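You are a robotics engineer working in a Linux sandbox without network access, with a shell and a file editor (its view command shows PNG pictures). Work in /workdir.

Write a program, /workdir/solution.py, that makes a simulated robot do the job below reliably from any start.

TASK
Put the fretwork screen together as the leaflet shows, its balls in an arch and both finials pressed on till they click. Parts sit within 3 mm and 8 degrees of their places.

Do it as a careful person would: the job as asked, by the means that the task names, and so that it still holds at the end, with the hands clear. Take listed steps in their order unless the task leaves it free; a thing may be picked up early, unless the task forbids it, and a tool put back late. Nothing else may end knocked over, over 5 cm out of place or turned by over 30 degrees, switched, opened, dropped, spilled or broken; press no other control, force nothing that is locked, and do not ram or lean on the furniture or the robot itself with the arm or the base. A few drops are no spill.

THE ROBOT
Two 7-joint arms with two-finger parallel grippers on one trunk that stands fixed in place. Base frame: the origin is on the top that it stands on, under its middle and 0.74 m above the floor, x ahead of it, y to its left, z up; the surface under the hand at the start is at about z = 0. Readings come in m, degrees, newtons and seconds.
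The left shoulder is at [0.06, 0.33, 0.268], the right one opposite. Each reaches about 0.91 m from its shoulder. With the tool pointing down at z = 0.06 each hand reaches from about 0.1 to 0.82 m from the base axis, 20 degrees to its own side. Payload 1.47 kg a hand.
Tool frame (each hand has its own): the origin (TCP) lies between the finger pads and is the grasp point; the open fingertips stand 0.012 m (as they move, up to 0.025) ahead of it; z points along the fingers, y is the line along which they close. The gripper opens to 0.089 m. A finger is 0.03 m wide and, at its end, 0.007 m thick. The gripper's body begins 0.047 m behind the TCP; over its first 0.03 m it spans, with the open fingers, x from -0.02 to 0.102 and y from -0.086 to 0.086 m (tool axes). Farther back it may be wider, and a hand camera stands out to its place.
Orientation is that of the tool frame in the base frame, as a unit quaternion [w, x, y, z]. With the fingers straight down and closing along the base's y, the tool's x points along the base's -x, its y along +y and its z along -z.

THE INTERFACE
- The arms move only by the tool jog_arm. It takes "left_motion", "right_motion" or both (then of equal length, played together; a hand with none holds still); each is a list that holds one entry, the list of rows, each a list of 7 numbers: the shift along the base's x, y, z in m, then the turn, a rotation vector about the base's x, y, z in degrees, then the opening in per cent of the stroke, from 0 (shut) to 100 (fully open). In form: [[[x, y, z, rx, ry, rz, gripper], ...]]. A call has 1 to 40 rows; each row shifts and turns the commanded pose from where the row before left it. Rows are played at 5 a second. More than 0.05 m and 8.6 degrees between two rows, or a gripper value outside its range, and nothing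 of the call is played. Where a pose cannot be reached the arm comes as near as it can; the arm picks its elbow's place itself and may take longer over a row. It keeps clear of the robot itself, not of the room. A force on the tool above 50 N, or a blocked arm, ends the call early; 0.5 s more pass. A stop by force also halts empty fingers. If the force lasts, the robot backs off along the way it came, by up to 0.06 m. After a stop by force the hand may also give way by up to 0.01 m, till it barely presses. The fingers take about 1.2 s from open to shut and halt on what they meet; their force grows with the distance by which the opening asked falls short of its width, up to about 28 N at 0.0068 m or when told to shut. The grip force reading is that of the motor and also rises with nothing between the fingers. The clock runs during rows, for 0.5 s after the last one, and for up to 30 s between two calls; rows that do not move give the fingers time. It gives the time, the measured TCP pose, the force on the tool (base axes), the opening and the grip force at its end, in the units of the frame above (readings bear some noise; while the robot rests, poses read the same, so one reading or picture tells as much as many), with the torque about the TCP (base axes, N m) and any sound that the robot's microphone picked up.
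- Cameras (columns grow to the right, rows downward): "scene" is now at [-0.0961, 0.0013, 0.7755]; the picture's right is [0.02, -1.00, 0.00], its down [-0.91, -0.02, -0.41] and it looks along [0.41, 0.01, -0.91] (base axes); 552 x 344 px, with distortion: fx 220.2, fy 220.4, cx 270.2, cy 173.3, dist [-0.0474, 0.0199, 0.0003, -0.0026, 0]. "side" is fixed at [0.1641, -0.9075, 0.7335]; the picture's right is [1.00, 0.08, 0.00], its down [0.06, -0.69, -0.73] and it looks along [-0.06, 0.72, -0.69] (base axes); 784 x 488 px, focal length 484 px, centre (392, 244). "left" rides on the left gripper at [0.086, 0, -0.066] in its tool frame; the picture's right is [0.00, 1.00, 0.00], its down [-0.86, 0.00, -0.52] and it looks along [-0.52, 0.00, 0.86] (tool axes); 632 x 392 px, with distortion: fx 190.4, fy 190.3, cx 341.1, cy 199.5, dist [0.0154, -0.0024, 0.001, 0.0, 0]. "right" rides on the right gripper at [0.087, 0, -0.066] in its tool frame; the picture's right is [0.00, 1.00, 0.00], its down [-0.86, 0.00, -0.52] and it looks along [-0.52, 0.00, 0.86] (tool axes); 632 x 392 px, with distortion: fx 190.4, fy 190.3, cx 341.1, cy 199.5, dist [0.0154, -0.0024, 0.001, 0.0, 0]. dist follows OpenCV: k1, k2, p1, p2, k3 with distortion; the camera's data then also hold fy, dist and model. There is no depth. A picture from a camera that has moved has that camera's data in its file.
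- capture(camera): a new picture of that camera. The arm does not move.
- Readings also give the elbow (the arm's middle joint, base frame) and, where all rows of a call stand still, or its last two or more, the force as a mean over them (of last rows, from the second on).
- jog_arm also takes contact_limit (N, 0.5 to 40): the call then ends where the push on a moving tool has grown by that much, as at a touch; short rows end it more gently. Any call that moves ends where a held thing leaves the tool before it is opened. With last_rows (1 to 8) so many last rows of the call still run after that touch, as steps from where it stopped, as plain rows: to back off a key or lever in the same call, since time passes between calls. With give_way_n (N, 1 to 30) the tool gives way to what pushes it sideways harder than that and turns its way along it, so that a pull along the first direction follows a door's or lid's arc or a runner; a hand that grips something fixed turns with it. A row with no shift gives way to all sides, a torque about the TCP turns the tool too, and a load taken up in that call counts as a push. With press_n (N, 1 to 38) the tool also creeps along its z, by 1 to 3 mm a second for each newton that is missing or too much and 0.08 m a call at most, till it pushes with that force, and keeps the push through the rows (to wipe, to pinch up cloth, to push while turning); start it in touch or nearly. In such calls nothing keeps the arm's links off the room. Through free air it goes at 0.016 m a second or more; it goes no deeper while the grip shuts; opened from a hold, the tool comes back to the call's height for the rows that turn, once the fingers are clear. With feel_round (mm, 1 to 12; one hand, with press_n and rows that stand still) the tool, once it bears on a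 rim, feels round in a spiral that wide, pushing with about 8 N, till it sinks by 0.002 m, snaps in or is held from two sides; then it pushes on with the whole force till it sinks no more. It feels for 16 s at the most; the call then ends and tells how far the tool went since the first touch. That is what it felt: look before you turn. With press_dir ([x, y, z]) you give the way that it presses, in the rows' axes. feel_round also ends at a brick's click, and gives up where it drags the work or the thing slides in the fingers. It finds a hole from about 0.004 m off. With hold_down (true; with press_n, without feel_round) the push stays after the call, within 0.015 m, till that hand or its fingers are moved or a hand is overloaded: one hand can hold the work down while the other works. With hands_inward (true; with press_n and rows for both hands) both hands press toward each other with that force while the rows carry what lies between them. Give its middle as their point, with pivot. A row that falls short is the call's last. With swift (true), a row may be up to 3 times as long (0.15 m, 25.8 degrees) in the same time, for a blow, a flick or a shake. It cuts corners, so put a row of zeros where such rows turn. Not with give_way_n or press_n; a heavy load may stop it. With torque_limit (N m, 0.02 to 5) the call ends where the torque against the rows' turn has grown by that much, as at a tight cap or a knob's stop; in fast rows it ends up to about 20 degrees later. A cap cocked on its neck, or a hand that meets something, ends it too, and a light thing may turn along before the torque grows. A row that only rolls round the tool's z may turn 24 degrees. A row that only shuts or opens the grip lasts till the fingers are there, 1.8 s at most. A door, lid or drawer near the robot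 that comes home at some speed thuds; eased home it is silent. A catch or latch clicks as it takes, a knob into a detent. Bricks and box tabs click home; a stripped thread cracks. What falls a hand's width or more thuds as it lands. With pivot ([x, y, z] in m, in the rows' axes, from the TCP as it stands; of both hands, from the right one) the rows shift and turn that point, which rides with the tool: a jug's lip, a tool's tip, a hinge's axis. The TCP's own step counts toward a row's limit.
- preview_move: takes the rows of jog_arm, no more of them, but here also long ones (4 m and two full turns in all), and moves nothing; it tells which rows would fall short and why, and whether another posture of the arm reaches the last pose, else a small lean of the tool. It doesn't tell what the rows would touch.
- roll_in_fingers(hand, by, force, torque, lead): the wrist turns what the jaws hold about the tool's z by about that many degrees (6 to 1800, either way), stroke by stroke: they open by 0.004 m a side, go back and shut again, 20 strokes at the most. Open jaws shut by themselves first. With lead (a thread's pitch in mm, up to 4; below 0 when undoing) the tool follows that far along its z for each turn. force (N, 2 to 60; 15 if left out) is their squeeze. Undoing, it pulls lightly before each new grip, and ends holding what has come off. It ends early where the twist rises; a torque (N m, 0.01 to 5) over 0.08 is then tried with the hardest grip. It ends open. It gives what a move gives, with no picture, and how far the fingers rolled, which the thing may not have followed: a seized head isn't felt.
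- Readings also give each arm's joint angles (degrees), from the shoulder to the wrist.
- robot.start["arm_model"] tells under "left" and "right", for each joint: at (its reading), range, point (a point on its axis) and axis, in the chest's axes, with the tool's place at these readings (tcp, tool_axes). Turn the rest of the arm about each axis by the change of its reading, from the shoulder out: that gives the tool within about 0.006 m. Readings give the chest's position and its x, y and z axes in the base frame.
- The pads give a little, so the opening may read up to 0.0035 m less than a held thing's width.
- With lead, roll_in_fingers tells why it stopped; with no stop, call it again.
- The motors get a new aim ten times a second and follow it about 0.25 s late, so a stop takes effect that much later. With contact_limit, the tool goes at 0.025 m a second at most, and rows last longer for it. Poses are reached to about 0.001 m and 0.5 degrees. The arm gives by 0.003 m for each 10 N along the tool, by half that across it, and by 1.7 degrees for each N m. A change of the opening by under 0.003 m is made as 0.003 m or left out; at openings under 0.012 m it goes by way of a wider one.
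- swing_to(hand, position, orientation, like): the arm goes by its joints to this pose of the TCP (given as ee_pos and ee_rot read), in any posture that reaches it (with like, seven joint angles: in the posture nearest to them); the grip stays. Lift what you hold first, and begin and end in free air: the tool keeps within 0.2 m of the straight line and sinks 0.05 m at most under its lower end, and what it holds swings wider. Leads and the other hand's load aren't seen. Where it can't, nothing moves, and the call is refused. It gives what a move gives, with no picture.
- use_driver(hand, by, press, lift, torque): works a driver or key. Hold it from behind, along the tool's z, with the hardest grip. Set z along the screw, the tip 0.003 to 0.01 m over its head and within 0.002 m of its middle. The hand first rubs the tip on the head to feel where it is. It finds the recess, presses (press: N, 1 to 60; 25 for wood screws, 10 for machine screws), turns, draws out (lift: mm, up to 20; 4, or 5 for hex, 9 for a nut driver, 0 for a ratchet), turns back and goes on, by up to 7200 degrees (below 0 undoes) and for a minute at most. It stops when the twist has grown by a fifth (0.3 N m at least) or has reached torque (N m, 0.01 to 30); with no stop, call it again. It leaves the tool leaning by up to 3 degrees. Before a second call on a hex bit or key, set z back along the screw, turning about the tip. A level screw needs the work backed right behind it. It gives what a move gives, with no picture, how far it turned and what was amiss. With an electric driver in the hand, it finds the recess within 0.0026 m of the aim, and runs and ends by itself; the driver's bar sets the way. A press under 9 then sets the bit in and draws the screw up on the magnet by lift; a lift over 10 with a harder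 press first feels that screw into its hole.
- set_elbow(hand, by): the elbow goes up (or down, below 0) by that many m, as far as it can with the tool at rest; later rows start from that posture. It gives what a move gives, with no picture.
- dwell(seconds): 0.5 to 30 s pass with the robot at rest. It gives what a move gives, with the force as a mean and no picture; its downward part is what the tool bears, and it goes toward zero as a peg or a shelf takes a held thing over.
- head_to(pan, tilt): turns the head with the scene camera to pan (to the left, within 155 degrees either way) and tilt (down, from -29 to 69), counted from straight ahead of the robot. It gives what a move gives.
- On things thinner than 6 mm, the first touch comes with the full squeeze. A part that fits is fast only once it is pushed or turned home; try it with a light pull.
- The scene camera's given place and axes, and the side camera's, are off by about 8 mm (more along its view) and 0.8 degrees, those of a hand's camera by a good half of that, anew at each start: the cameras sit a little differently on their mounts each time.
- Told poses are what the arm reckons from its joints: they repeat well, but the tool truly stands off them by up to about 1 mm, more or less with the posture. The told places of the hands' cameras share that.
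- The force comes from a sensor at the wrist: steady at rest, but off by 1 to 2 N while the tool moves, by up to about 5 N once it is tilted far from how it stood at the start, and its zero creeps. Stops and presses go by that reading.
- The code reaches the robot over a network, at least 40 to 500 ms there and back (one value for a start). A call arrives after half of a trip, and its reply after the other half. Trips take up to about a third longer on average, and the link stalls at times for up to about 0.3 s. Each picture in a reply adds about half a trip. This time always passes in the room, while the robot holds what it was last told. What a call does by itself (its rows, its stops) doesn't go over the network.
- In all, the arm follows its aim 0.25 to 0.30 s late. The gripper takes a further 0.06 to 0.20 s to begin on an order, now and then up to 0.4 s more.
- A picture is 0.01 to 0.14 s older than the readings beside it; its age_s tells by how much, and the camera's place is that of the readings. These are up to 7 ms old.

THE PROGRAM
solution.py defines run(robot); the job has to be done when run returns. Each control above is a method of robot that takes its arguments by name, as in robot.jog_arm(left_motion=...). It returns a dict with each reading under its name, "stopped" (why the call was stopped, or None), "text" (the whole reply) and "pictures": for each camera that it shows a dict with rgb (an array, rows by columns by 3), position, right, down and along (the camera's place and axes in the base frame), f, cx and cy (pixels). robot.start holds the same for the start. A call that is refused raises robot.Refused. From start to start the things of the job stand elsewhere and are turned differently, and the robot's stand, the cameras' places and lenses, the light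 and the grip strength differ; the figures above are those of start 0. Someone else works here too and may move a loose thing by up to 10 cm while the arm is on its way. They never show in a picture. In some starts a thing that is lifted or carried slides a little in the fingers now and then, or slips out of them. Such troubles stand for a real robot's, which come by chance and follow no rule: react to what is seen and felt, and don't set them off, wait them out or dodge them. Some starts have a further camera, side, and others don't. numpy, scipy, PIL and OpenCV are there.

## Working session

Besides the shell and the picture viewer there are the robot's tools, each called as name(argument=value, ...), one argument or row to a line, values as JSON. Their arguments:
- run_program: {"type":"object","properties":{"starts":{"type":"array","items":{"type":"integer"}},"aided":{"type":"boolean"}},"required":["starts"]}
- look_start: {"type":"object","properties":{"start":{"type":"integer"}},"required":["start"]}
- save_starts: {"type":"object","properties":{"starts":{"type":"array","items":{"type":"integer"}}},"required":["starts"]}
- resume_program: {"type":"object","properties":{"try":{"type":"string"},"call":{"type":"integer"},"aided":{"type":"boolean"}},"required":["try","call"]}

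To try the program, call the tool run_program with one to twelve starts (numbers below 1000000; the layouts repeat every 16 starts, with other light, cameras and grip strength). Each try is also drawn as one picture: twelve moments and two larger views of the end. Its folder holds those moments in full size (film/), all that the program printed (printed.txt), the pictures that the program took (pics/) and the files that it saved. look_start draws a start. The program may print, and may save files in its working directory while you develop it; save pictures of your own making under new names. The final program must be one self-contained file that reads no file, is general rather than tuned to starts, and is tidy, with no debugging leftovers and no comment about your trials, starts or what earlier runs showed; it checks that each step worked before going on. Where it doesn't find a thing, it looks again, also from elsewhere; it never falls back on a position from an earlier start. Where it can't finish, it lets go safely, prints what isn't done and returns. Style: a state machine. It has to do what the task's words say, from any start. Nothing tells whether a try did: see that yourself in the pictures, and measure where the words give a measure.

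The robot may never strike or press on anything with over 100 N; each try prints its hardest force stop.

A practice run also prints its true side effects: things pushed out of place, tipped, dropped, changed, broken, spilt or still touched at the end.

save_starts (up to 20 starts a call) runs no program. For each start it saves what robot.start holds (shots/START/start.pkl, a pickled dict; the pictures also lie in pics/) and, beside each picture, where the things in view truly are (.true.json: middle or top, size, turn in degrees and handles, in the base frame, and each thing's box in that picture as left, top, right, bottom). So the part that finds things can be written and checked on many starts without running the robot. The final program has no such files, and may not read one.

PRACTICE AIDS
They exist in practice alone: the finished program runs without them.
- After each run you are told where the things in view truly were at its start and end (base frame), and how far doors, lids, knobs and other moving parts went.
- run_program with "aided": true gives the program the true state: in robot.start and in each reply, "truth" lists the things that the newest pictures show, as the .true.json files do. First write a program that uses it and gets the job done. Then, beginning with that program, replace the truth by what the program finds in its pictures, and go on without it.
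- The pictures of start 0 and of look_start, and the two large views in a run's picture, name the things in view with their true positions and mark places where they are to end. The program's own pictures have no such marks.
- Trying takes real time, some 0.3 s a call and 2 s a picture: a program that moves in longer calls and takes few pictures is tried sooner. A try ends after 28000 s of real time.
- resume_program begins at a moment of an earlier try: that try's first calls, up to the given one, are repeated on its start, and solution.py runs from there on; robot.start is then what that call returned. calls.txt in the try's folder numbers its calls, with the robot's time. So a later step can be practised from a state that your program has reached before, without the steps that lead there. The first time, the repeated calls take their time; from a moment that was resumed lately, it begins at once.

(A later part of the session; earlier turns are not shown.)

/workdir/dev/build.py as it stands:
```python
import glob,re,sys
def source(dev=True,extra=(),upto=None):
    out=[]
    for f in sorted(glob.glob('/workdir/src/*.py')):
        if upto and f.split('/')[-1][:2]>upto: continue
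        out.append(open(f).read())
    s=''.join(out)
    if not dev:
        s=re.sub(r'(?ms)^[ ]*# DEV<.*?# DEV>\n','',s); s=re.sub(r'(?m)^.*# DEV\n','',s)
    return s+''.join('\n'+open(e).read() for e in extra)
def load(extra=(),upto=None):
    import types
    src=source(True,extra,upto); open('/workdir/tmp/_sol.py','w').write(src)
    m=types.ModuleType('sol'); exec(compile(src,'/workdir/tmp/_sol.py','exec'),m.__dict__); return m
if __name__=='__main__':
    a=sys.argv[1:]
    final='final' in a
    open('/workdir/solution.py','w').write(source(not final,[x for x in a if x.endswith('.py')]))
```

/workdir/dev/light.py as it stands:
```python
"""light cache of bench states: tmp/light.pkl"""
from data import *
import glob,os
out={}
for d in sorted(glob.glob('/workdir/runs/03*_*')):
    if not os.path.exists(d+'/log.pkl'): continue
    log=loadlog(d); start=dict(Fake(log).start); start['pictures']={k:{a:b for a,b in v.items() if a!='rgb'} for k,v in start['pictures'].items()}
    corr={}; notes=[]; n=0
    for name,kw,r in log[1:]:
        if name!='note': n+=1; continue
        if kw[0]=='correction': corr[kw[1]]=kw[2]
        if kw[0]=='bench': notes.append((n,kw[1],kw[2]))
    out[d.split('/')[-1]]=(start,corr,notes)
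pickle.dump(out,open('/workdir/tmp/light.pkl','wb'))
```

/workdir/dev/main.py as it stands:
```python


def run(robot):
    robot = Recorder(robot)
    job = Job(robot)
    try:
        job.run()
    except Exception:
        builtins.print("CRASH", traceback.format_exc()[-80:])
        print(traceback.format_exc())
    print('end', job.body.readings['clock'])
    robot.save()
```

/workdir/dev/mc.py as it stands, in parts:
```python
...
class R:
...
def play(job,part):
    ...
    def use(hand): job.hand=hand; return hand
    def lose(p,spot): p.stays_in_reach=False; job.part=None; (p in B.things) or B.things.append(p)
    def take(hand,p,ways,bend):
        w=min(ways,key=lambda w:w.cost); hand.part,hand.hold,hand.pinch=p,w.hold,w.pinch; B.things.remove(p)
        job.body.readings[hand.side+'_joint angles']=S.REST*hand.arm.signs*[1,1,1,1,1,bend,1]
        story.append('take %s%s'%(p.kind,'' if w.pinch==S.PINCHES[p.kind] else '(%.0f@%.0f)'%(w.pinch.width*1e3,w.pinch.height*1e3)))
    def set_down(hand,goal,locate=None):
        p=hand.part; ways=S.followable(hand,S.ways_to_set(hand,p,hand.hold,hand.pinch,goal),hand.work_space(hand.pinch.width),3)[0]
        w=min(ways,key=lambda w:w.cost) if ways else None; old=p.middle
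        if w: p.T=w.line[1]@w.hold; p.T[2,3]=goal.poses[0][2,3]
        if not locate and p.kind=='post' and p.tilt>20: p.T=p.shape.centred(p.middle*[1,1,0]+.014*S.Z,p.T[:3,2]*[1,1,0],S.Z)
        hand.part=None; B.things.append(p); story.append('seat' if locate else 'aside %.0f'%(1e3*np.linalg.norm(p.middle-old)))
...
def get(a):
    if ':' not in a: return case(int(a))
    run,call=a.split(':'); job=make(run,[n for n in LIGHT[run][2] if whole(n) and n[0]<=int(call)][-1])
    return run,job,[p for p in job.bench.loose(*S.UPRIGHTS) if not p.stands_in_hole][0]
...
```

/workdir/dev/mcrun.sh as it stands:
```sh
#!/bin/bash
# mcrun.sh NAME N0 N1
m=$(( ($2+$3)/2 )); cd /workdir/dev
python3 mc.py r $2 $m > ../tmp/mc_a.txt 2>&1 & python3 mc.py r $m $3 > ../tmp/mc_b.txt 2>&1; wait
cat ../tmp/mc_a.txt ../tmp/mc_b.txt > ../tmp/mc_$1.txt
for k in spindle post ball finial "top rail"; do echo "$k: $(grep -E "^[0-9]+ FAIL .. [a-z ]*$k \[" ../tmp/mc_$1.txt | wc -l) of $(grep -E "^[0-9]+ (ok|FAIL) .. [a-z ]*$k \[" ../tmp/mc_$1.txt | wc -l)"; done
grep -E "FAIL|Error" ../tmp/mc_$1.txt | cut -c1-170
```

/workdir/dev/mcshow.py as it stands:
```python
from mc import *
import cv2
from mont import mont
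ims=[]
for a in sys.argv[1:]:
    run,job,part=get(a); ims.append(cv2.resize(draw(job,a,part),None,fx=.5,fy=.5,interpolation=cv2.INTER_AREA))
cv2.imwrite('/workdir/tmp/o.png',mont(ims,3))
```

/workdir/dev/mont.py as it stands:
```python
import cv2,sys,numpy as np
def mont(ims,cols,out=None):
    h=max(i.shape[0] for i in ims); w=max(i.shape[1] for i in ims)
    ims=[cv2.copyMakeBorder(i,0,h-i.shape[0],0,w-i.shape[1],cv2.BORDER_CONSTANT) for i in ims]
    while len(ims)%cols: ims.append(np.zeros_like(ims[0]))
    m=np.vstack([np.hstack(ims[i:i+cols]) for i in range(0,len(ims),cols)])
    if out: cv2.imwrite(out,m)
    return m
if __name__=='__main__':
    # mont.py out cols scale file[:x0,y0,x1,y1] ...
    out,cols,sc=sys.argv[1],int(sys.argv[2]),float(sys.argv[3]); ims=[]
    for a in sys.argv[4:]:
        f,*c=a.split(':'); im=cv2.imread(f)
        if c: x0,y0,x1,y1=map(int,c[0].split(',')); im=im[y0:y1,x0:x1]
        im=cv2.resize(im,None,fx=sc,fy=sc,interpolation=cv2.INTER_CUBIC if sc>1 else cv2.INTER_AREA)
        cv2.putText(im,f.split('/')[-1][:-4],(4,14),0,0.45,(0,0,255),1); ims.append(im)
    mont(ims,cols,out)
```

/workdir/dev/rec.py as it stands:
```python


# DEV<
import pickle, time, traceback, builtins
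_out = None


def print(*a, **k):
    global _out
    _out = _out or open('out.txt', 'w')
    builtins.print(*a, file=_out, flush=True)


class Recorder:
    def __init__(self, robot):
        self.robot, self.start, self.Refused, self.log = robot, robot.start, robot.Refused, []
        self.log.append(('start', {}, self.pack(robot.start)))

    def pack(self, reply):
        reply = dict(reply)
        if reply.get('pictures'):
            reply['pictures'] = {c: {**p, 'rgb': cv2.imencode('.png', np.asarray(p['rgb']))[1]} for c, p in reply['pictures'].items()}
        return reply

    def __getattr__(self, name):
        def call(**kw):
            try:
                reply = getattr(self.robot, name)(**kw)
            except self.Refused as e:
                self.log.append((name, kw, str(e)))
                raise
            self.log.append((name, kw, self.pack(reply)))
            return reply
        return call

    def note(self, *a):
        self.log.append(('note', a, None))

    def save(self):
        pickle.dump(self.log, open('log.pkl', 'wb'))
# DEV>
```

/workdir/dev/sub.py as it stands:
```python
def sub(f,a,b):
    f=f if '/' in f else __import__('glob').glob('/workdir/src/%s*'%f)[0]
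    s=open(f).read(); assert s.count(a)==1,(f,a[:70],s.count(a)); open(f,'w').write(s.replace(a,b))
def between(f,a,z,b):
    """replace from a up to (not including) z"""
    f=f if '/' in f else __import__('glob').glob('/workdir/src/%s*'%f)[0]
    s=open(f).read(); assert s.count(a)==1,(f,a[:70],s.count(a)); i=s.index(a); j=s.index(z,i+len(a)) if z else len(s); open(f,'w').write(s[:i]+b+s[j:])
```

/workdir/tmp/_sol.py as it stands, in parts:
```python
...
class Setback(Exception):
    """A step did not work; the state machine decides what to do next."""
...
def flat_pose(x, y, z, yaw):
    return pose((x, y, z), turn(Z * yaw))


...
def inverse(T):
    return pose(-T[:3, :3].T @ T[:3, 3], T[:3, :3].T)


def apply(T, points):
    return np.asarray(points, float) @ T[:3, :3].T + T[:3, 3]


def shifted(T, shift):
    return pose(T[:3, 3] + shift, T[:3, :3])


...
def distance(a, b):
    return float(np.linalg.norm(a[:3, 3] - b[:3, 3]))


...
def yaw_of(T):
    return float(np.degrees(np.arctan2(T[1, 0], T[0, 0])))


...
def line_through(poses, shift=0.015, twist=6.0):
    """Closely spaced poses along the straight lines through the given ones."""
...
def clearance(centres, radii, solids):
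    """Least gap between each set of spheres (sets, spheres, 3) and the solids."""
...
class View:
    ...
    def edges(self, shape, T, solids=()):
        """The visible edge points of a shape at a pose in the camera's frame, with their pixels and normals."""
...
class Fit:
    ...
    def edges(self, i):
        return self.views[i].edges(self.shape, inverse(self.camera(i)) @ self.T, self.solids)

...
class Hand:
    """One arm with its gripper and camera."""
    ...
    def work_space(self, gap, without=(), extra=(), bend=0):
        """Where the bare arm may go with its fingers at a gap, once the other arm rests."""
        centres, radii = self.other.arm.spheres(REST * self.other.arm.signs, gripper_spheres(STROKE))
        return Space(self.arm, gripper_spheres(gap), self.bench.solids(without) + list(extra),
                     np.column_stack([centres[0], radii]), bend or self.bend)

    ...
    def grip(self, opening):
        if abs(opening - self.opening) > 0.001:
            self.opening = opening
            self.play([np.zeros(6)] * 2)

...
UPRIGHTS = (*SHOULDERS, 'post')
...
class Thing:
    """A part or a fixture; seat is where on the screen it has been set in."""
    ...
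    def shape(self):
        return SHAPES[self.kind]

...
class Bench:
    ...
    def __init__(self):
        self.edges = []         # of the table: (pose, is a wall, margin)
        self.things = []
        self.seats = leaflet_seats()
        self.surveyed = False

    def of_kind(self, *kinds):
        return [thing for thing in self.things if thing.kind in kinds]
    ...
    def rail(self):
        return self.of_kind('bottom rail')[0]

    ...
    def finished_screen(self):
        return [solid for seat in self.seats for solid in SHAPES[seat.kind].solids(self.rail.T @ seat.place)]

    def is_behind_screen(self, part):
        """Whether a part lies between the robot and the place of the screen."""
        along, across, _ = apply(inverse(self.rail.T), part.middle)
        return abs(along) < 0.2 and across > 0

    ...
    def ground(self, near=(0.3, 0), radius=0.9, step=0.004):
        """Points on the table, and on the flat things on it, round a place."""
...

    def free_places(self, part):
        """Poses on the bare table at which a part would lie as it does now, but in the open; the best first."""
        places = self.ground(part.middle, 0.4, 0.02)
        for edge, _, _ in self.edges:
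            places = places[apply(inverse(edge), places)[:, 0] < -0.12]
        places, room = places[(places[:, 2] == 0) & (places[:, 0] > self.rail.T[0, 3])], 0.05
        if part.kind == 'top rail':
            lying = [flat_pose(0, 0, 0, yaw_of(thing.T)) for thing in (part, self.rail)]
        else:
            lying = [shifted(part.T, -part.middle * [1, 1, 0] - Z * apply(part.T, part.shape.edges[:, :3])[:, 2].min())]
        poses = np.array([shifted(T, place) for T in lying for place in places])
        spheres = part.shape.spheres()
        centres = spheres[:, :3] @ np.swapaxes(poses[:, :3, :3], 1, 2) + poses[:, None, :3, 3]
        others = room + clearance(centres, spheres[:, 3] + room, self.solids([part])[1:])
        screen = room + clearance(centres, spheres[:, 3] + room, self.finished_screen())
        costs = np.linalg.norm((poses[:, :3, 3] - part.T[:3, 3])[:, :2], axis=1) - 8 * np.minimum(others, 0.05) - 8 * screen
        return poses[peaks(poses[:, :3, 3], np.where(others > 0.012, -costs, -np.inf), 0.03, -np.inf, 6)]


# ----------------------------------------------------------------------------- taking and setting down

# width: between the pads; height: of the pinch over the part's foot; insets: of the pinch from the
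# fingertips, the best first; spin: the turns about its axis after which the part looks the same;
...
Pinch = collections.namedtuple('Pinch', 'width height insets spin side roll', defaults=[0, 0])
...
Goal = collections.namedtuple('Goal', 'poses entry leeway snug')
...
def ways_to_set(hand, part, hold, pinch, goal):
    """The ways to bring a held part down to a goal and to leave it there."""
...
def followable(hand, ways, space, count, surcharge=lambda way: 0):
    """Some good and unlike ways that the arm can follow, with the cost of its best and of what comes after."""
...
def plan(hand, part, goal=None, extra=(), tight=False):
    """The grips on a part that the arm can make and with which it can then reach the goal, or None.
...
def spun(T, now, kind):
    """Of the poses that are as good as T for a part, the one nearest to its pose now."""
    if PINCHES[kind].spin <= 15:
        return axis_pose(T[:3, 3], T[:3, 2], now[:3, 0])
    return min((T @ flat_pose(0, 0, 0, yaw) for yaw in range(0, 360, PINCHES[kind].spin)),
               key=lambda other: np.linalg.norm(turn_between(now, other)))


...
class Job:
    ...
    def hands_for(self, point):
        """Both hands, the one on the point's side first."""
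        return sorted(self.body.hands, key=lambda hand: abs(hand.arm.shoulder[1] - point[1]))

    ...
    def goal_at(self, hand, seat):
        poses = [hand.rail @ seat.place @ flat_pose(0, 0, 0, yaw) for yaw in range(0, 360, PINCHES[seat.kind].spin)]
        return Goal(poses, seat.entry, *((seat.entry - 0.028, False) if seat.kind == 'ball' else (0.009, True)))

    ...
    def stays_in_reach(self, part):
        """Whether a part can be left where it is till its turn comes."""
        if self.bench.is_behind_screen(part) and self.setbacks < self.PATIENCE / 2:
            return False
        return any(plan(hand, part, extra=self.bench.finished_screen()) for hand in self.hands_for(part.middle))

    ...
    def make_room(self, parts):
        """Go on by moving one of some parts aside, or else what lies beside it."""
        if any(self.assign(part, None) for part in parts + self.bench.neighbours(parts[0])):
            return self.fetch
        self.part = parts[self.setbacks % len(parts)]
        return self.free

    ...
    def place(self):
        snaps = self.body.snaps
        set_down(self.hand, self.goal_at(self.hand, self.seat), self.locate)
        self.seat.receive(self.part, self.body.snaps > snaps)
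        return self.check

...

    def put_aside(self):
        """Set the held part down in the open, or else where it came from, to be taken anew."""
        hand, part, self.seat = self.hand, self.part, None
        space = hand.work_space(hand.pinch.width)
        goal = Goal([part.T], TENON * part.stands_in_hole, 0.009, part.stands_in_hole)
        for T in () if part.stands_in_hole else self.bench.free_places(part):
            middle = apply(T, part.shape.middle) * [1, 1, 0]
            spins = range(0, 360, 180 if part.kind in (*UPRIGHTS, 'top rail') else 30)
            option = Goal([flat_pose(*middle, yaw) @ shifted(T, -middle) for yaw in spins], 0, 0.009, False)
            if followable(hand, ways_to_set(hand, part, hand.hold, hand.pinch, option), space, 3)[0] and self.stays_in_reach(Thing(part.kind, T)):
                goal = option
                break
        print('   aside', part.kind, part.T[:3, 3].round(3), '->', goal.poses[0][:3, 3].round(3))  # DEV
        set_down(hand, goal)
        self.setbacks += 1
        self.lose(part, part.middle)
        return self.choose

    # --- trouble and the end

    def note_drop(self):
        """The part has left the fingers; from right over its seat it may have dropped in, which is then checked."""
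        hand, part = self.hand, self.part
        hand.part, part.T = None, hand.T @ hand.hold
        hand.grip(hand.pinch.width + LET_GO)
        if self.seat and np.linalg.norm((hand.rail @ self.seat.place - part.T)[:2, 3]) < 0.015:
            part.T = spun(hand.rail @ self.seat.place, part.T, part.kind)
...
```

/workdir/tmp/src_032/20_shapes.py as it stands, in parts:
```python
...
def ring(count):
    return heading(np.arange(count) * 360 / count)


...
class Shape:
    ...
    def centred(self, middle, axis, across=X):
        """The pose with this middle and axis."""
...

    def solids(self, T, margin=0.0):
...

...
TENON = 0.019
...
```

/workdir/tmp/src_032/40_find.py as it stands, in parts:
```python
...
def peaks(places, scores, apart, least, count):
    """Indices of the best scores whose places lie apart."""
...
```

```bash
cd /workdir/dev; grep -n "^def peaks" -A14 ../src/40_find.py; cat > /tmp/e1.py <<'E'
import sys; sys.path.insert(0,'/workdir/dev')
from sub import *
sub('/workdir/dev/mc.py',"w.hold,w.pinch; B.things.remove(p)","w.hold,w.pinch; B.things.remove(p); p.T=w.line[1]@w.hold")
between('60','    def free_places',None,'''    def free_places(self, part):
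        """Poses in the open, on the bare table, for a part to be laid aside; the best first."""
        places = self.ground(part.middle, 0.5, 0.02)
        for edge, _, _ in self.edges:
            places = places[apply(inverse(edge), places)[:, 0] < -0.12]
        places, room = places[(places[:, 2] == 0) & (places[:, 0] > self.rail.T[0, 3])], 0.05
        places = places[KDTree([part.middle, *self.vacated]).query(places + part.middle[2] * Z)[0] > 0.04]
        if part.kind == 'top rail':
            lying = [flat_pose(0, 0, 0, yaw_of(thing.T)) for thing in (part, self.rail)]
        elif part.kind in UPRIGHTS:
            lying = [part.shape.centred(0 * Z, along, Z) for along in ring(8)]
        else:
            lying = [shifted(part.T, -part.middle)]
        lying = [shifted(T, -Z * apply(T, part.shape.edges[:, :3])[:, 2].min()) for T in lying]
        poses = np.array([shifted(T, place) for T in lying for place in places])
        spheres = part.shape.spheres()
        centres = spheres[:, :3] @ np.swapaxes(poses[:, :3, :3], 1, 2) + poses[:, None, :3, 3]
        others = room + clearance(centres, spheres[:, 3] + room, self.solids([part])[1:])
        screen = room + clearance(centres, spheres[:, 3] + room, self.finished_screen())
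        costs = np.linalg.norm((poses[:, :3, 3] - part.T[:3, 3])[:, :2], axis=1) - 16 * np.minimum(others, 0.05) - 8 * screen
        return poses[peaks(poses[:, :3, 3], np.where(others > 0.012, -costs, -np.inf), 0.05, -np.inf, 12)]
''')
sub('60','''        self.surveyed = False
''','''        self.surveyed = False
        self.vacated = []       # places from which parts have had to be moved aside
''')
between('80','    def put_aside','    # --- trouble','''    def places_aside(self):
        """Goals in the open that the held part can be brought to."""
        hand, part = self.hand, self.part
        spins = range(0, 360, {'ball': 30, 'finial': 30, 'top rail': 180}.get(part.kind, 360))
        for T in self.bench.free_places(part):
            middle = apply(T, part.shape.middle) * [1, 1, 0]
            poses = [flat_pose(*middle, yaw) @ shifted(T, -middle) for yaw in spins]
            goal = Goal([spun(T, part.T, 'post') if part.kind == 'post' else T for T in poses], 0, 0.017, False)
            if followable(hand, ways_to_set(hand, part, hand.hold, hand.pinch, goal), hand.work_space(hand.pinch.width), 3)[0]:
                yield goal

    def put_aside(self):
        """Set the held part down in the open, or else where it came from, to be taken anew."""
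        hand, part, self.seat = self.hand, self.part, None
        goals = [] if part.stands_in_hole else list(self.places_aside())
        goals.append(Goal([part.T], TENON * part.stands_in_hole, 0.009, part.stands_in_hole))
        goal = next((goal for goal in goals[:-1] if self.stays_in_reach(Thing(part.kind, goal.poses[0]))), goals[0])
        print('   aside', part.kind, part.T[:3, 3].round(3), '->', goal.poses[0][:3, 3].round(3))  # DEV
        hand.failures.append(part.T @ inverse(hand.hold))
        self.bench.vacated.append(part.middle)
        set_down(hand, goal)
        self.setbacks += 1
        self.lose(part, part.middle)
        return self.choose

''')
E
grep -n "def centred" -A8 ../src/20_shapes.py
```

```text
120:def peaks(places, scores, apart, least, count):
121-    """Indices of the best scores whose places lie apart."""
122-    scores, found = scores.copy(), []
123-    while len(found) < count and len(scores) and scores.max() > least:
124-        found.append(int(scores.argmax()))
125-        scores[np.linalg.norm((places - places[found[-1]])[:, :2], axis=1) < apart] = -np.inf
126-    return found
127-
128-
129-@functools.cache
130-def dome(step):
131-    """Directions from straight up to level, some degrees apart."""
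132-    return np.vstack([np.cos(tilt) * Z + np.sin(tilt) * ring(max(1, int(360 / step * np.sin(tilt))))
133-                      for tilt in np.radians(np.arange(0, 91, step))])
134-
87:    def centred(self, middle, axis, across=X):
88-        """The pose with this middle and axis."""
89-        return axis_pose(middle - unit(axis) * self.middle[2], axis, across)
90-
91-    def solids(self, T, margin=0.0):
92-        return [Solid(T @ place, size, radius + margin) for place, size, radius in self.boxes]
93-
94-    def spheres(self):
95-        """Spheres that cover the thing, for carrying it clear of others."""
```

```bash
cd /workdir/dev; python3 - <<'E'
s=open('/tmp/e1.py').read()
s=s.replace('''            lying = [part.shape.centred(0 * Z, along, Z) for along in ring(8)]
''','''            level = part.shape.centred(0 * Z, part.T[:3, 2] * [1, 1, 0], part.T[:3, 0])
            lying = [flat_pose(0, 0, 0, yaw) @ level for yaw in range(0, 360, 45)]
''').replace('''            poses = [flat_pose(*middle, yaw) @ shifted(T, -middle) for yaw in spins]
            goal = Goal([spun(T, part.T, 'post') if part.kind == 'post' else T for T in poses], 0, 0.017, False)
''','''            goal = Goal([flat_pose(*middle, yaw) @ shifted(T, -middle) for yaw in spins], 0, 0.017, False)
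''')
s+='''
between('80','    def assign','    def choose',\'\'\'    def seat_for(self, part):
        """Of the empty seats for a part the highest, and of those the farthest from it."""
        seats = [seat for seat in self.bench.seats if seat.kind == part.kind and not seat.part]
        return max(seats, key=lambda seat: (seat.place[2, 3], np.linalg.norm(apply(self.bench.rail.T, seat.place[:3, 3]) - part.middle)))

    def find_plan(self, part, seat):
        """A hand and its plan to take a part, and to bring it to the seat if there is one; or None."""
        plans = ((hand, plan(hand, part, seat and self.goal_at(hand, seat), tight=tight))
                 for tight in (False, True) for hand in self.hands_for(part.middle))
        return next((found for found in plans if found[1]), None)

    def assign(self, part, seat):
        found = self.find_plan(part, seat)
        if found:
            self.use(found[0])
            self.part, self.seat, self.plan, self.refusals = part, seat, found[1], 0
        return found

    def stays_in_reach(self, part):
        """Whether a part can be left where it is till its turn comes."""
        if part.kind in UPRIGHTS:
            return bool(self.find_plan(part, self.seat_for(part)))
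        if self.bench.is_behind_screen(part) and self.setbacks < self.PATIENCE / 2:
            return False
        return any(plan(hand, part, extra=self.bench.finished_screen()) for hand in self.hands_for(part.middle))

\'\'\')
between('80','        for part in parts:\\n','        return self.make_room(parts)',\'\'\'        if any(self.assign(part, self.seat_for(part)) for part in parts):
            return self.fetch
\'\'\')
sub('70',\'\'\'        return [Pinch(0.028, height, (0.011, 0.006), 90, side) for height in (0.13, 0.1, 0.07, 0.04) for side in (0, -0.008, 0.008)]
\'\'\',\'\'\'        return ([Pinch(0.028, height, (0.011, 0.006), 90, side) for height in (0.13, 0.1, 0.07, 0.04) for side in (0, -0.008, 0.008)]
                + [Pinch(0.012, 0.16, (0.009, 0.005), 15, side) for side in (-0.004, 0.004)])
\'\'\')
sub('70','hold[:3, 0] * [1, 0, 1])','hold[:3, 0] * [1, way.pinch.spin < 90, 1])')
'''
exec(s)
E
cd ..; python3 dev/build.py dev/rec.py dev/main.py; cd dev; F=$(grep FAIL ../tmp/mc_base.txt | cut -d' ' -f1 | tr '\n' ' '); echo $F; set -- $F; timeout 550 python3 mc.py 032_start60:250 032_start65:470 ${@:1:8} > /tmp/a.txt 2>&1 & timeout 550 python3 mc.py ${@:9} > /tmp/b.txt 2>&1; wait; cat /tmp/a.txt /tmp/b.txt | cut -c1-260
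```

```text
16 84 118 147 159 186 223 233 242 267 268 301 307 327 352 377 408 417 431 453
032_start60:250 ok 60 post [ 0.363 -0.115  0.013] [ 0.07 -1.    0.  ] 1s take post(12@160), aside 260, take post, seat
032_start65:470 ok 65 post [ 0.348 -0.236  0.017] [-0.4  -0.92  0.01] 2s take post(12@160), aside 306, take post(28@130), seat
16 ok 55 middle spindle [0.412 0.072 0.01 ] [ 0.32 -0.95 -0.04] 14s take low spindle, seat, take low spindle, seat, take middle spindle, seat, take middle spindle(19@33), aside 115, take middle spindle, seat
84 FAIL 68 finial [0.098 0.176 0.013] [-0.67  0.74  0.  ] 11s shove finial [ 13. -15.], shove finial [19. -6.], NO, NO, NO
118 ok 51 middle spindle [ 0.281 -0.347  0.021] [-0.98 -0.19 -0.04] 10s take middle spindle(19@33), aside 459, take middle spindle, seat
147 ok 41 ball [ 0.399 -0.058  0.016] [ 0.45 -0.78  0.44] 4s take ball(35@16), aside 98, take ball, seat
159 ok 65 post [0.372 0.026 0.014] [ 0.76 -0.65  0.  ] 4s take post, aside 76, take post(28@130), seat
186 ok 40 post [ 0.317 -0.331  0.026] [ 0.73 -0.68  0.  ] 1s take post, aside 428, take post, seat
223 ok 50 post [0.346 0.189 0.02 ] [ 0.18 -0.98  0.  ] 1s take post(12@160), aside 61, take post, seat
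233 ok 43 post [ 0.277 -0.116  0.019] [-0.12 -0.99  0.  ] 5s take post(12@160), aside 318, take post(28@100), seat
242 ok 60 post [0.236 0.077 0.03 ] [-0.38  0.9   0.23] 3s take post(12@160), aside 265, take post(28@130), seat
267 ok 56 ball [0.215 0.07  0.043] [-0.89 -0.08  0.44] 4s take ball, aside 115, take ball, seat
268 FAIL 48 finial [0.131 0.032 0.013] [0.99 0.13 0.  ] 6s NO, NO, NO
301 ok 47 top rail [ 0.237 -0.18   0.019] [0.03 0.05 1.  ] 5s take finial, aside 318, shove top rail [23. 33.], take top rail, seat
307 ok 68 ball [0.267 0.159 0.017] [-0.5   0.75  0.44] 36s take ball, seat, take ball, aside 183, take ball, seat
327 ok 51 post [ 0.326 -0.021  0.02 ] [ 0.15 -0.99  0.  ] 1s take post(12@160), aside 211, take post, seat
352 ok 48 low spindle [ 0.347 -0.183  0.009] [ 0.4   0.91 -0.04] 4s take low spindle(19@33), aside 237, take low spindle, seat
377 ok 62 post [ 0.167 -0.103  0.04 ] [-0.9  -0.43  0.  ] 3s take post, aside 340, take post(28@100), seat
408 ok 50 middle spindle [0.089 0.223 0.01 ] [-0.34 -0.94 -0.04] 4s take middle spindle(19@33), aside 328, take middle spindle, seat
417 ok 45 post [0.38  0.055 0.02 ] [-0.74 -0.67  0.  ] 1s take post(12@160), aside 47, take post, seat
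431 ok 61 post [0.33  0.108 0.02 ] [ 0.91 -0.42  0.  ] 1s take post(12@160), aside 44, take post(28@100), seat
453 ok 68 top rail [ 0.261 -0.101  0.021] [ 0. -0.  1.] 5s take finial(40@20), aside 51, shove top rail [33. 84.], take top rail, seat
```

```bash
cd /workdir/dev; (./mcrun.sh v2 480 1120 > /tmp/mc_v2.out 2>&1 &) ; sleep 570; cat /tmp/mc_v2.out; cat ../tmp/mc_a.txt ../tmp/mc_b.txt | wc -l
```

```text
560
```

```bash
sleep 150; cat /tmp/mc_v2.out; cd /workdir; cat tmp/mc_v2.txt | awk -F'[0-9]s ' '{n=gsub(/aside|shove|NO/,"&",$2); c[n]++} END{for(k in c) print k, c[k]}' | sort -n; grep -c "shove" tmp/mc_v2.txt
```

```text
spindle: 1 of 160
post: 1 of 240
ball: 2 of 80
finial: 5 of 80
top rail: 1 of 80
532 FAIL 62 finial [ 0.476 -0.037  0.013] [-0.87  0.49  0.  ] 7s shove finial [90.  1.], shove finial [20.  0.], NO, NO, NO
556 FAIL 53 finial [ 0.124 -0.105  0.013] [ 0.79 -0.61  0.  ] 18s NO, NO, NO
668 FAIL 57 finial [0.215 0.024 0.039] [-0.89 -0.45  0.  ] 29s take finial, seat, take finial, aside 0, take finial, aside 0, take finial, aside 0, take finial, aside 0, 
764 FAIL 55 finial [0.137 0.096 0.013] [-0.21  0.98  0.  ] 15s NO, NO, NO
774 FAIL 59 middle spindle [0.431 0.09  0.01 ] [ 0.5  -0.87 -0.04] 41s NO, NO, NO
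996 FAIL 61 finial [0.215 0.013 0.039] [-0.73  0.69  0.  ] 9s take finial, aside 0, take finial, aside 0, take finial, aside 0, take finial, aside 0, take finial, aside 0
1002 FAIL 57 post [ 0.156 -0.028  0.026] [ 0.05 -1.    0.  ] 22s NO, NO, NO
1011 FAIL 48 ball [0.114 0.259 0.016] [0. 0. 1.] 14s NO, NO, NO
1067 FAIL 41 ball [0.211 0.125 0.043] [0. 0. 1.] 16s NO, NO, NO
1117 FAIL 62 top rail [0.15  0.085 0.027] [-0.01  0.1   1.  ] 21s NO, NO, NO
0 519
1 104
2 6
3 8
5 1
9 2
16
```

```bash
cd /workdir/dev; python3 mcshow.py 532 774 1002 1011 1117 556; grep -E " shove" ../tmp/mc_v2.txt | cut -c1-200 | grep -v FAIL
```

```text
514 ok 65 post [0.244 0.047 0.023] [ 0.2  -0.96 -0.18] 7s shove post [39.  8.], take post(28@100), seat
517 ok 57 top rail [ 0.255 -0.079  0.016] [0.01 0.04 1.  ] 5s shove top rail [39. -7.], take top rail, seat
622 ok 44 low spindle [0.49  0.038 0.009] [ 1.    0.01 -0.04] 11s take high spindle, seat, take low spindle, seat, take middle spindle, seat, take middle spindle, seat, shove low spindle [-0. 20.], ta
678 ok 58 low spindle [0.354 0.109 0.009] [ 0.05  1.   -0.04] 7s shove low spindle [20. -1.], take low spindle(12@92), seat
747 ok 41 ball [0.269 0.044 0.017] [-0.2   0.88  0.44] 5s shove ball [-9. 39.], take ball(35@16), aside 130, take ball, seat
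755 ok 54 ball [ 0.368 -0.19   0.017] [-0.28  0.85  0.44] 4s shove ball [-67.  60.], take ball, seat
925 ok 50 top rail [0.323 0.3   0.009] [0. 0. 1.] 8s shove top rail [  1. -40.], shove top rail [19. 35.], take top rail, seat
957 ok 57 top rail [ 0.391 -0.093  0.009] [ 0. -0.  1.] 3s shove top rail [-22. -34.], take top rail, seat
980 ok 49 finial [ 0.407 -0.114  0.013] [0.53 0.85 0.  ] 3s shove finial [-90.   3.], take finial, seat
981 ok 55 top rail [ 0.359 -0.049  0.009] [ 0. -0.  1.] 5s take finial(26@18), aside 178, shove top rail [ 9. 39.], take top rail, seat
1009 ok 60 post [ 0.272 -0.034  0.017] [ 0.07 -1.    0.  ] 12s shove post [-11.  17.], take post(12@160), aside 273, take post, seat, take post, seat
1021 ok 45 top rail [ 0.263 -0.148  0.017] [0.01 0.04 1.  ] 3s shove top rail [13. 15.], take top rail, seat
1029 ok 56 top rail [0.26  0.063 0.009] [ 0. -0.  1.] 6s take finial, aside 45, shove top rail [ 34. -22.], take top rail, seat
1051 ok 42 ball [ 0.159 -0.288  0.028] [-0.05  0.9   0.44] 4s shove ball [  5. -90.], take ball, seat
```

View /workdir/tmp/o.png

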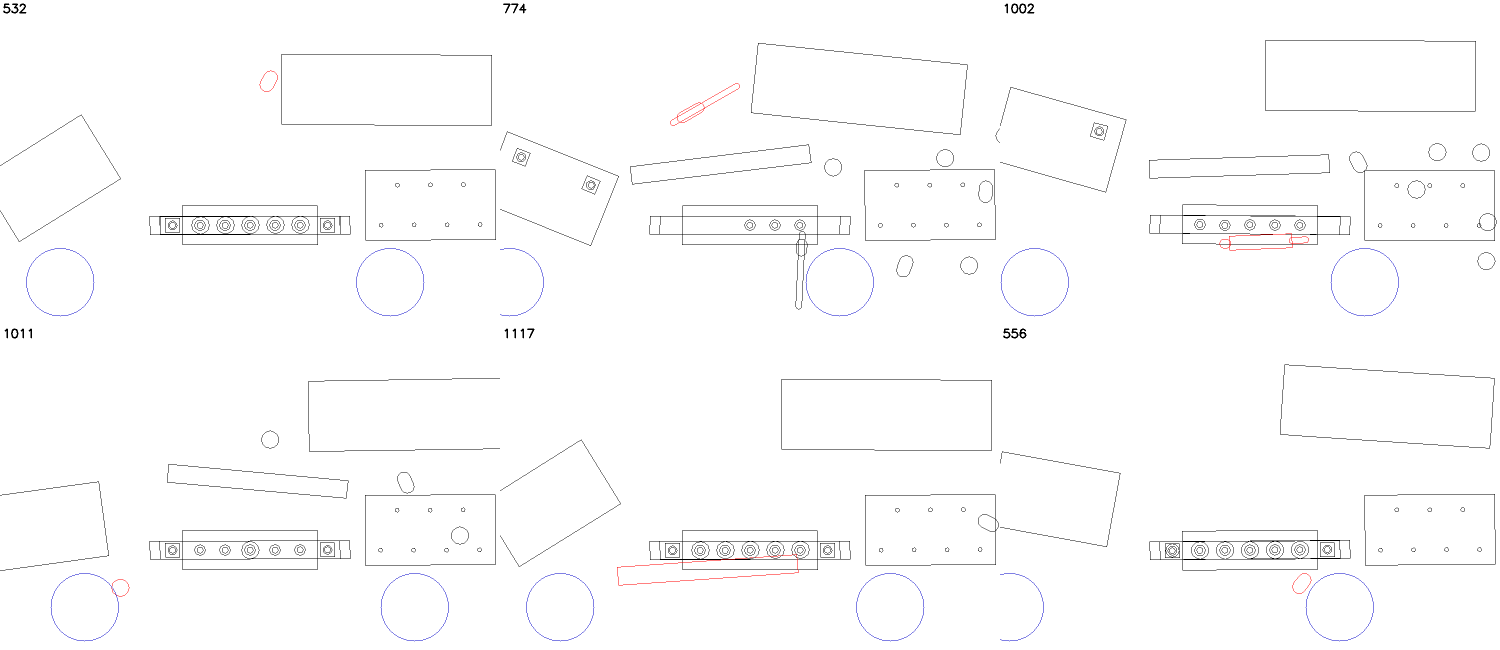

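```bash
cd /workdir/dev; cat main.py build.py; cat > letgo.py <<'E'


# practice rig: let go of some parts on their way, to exercise finding and taking them anew
_move, _rng, _gone = Hand.move, None, collections.Counter()


def _letting_go(self, *poses, **options):
    global _rng
    _rng = _rng or np.random.default_rng(int(1e4 * np.abs(self.body.robot.start['left_ee_pos']).sum()))
    if self.part and distance(self.T, poses[-1]) > 0.1 and _gone[self.part.kind] < 1 and _rng.random() < 0.4:
        line = line_through([self.T, *poses], 0.03, 8)
        _gone[self.part.kind] += 1
        _move(self, *line[1:_rng.integers(2, len(line) + 1)], **options)
        print('   LETGO', self.part.kind, (self.T @ self.hold)[:3, 3].round(3))
        self.grip(self.gap + 0.012)
        raise Setback(f'the {self.part.kind} has left the fingers')
    return _move(self, *poses, **options)


Hand.move = _letting_go
E
cd ..; python3 dev/build.py dev/letgo.py dev/rec.py dev/main.py; python3 -c "import solution"; rm -rf tmp/src_033; cp -r src tmp/src_033
```

```text
def run(robot):
    robot = Recorder(robot)
    job = Job(robot)
    try:
        job.run()
    except Exception:
        builtins.print("CRASH", traceback.format_exc()[-80:])
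        print(traceback.format_exc())
    print('end', job.body.readings['clock'])
    robot.save()
import glob,re,sys
def source(dev=True,extra=(),upto=None):
    out=[]
    for f in sorted(glob.glob('/workdir/src/*.py')):
        if upto and f.split('/')[-1][:2]>upto: continue
        out.append(open(f).read())
    s=''.join(out)
    if not dev:
        s=re.sub(r'(?ms)^[ ]*# DEV<.*?# DEV>\n','',s); s=re.sub(r'(?m)^.*# DEV\n','',s)
    return s+''.join('\n'+open(e).read() for e in extra)
def load(extra=(),upto=None):
    import types
    src=source(True,extra,upto); open('/workdir/tmp/_sol.py','w').write(src)
    m=types.ModuleType('sol'); exec(compile(src,'/workdir/tmp/_sol.py','exec'),m.__dict__); return m
if __name__=='__main__':
    a=sys.argv[1:]
    final='final' in a
    open('/workdir/solution.py','w').write(source(not final,[x for x in a if x.endswith('.py')]))
```

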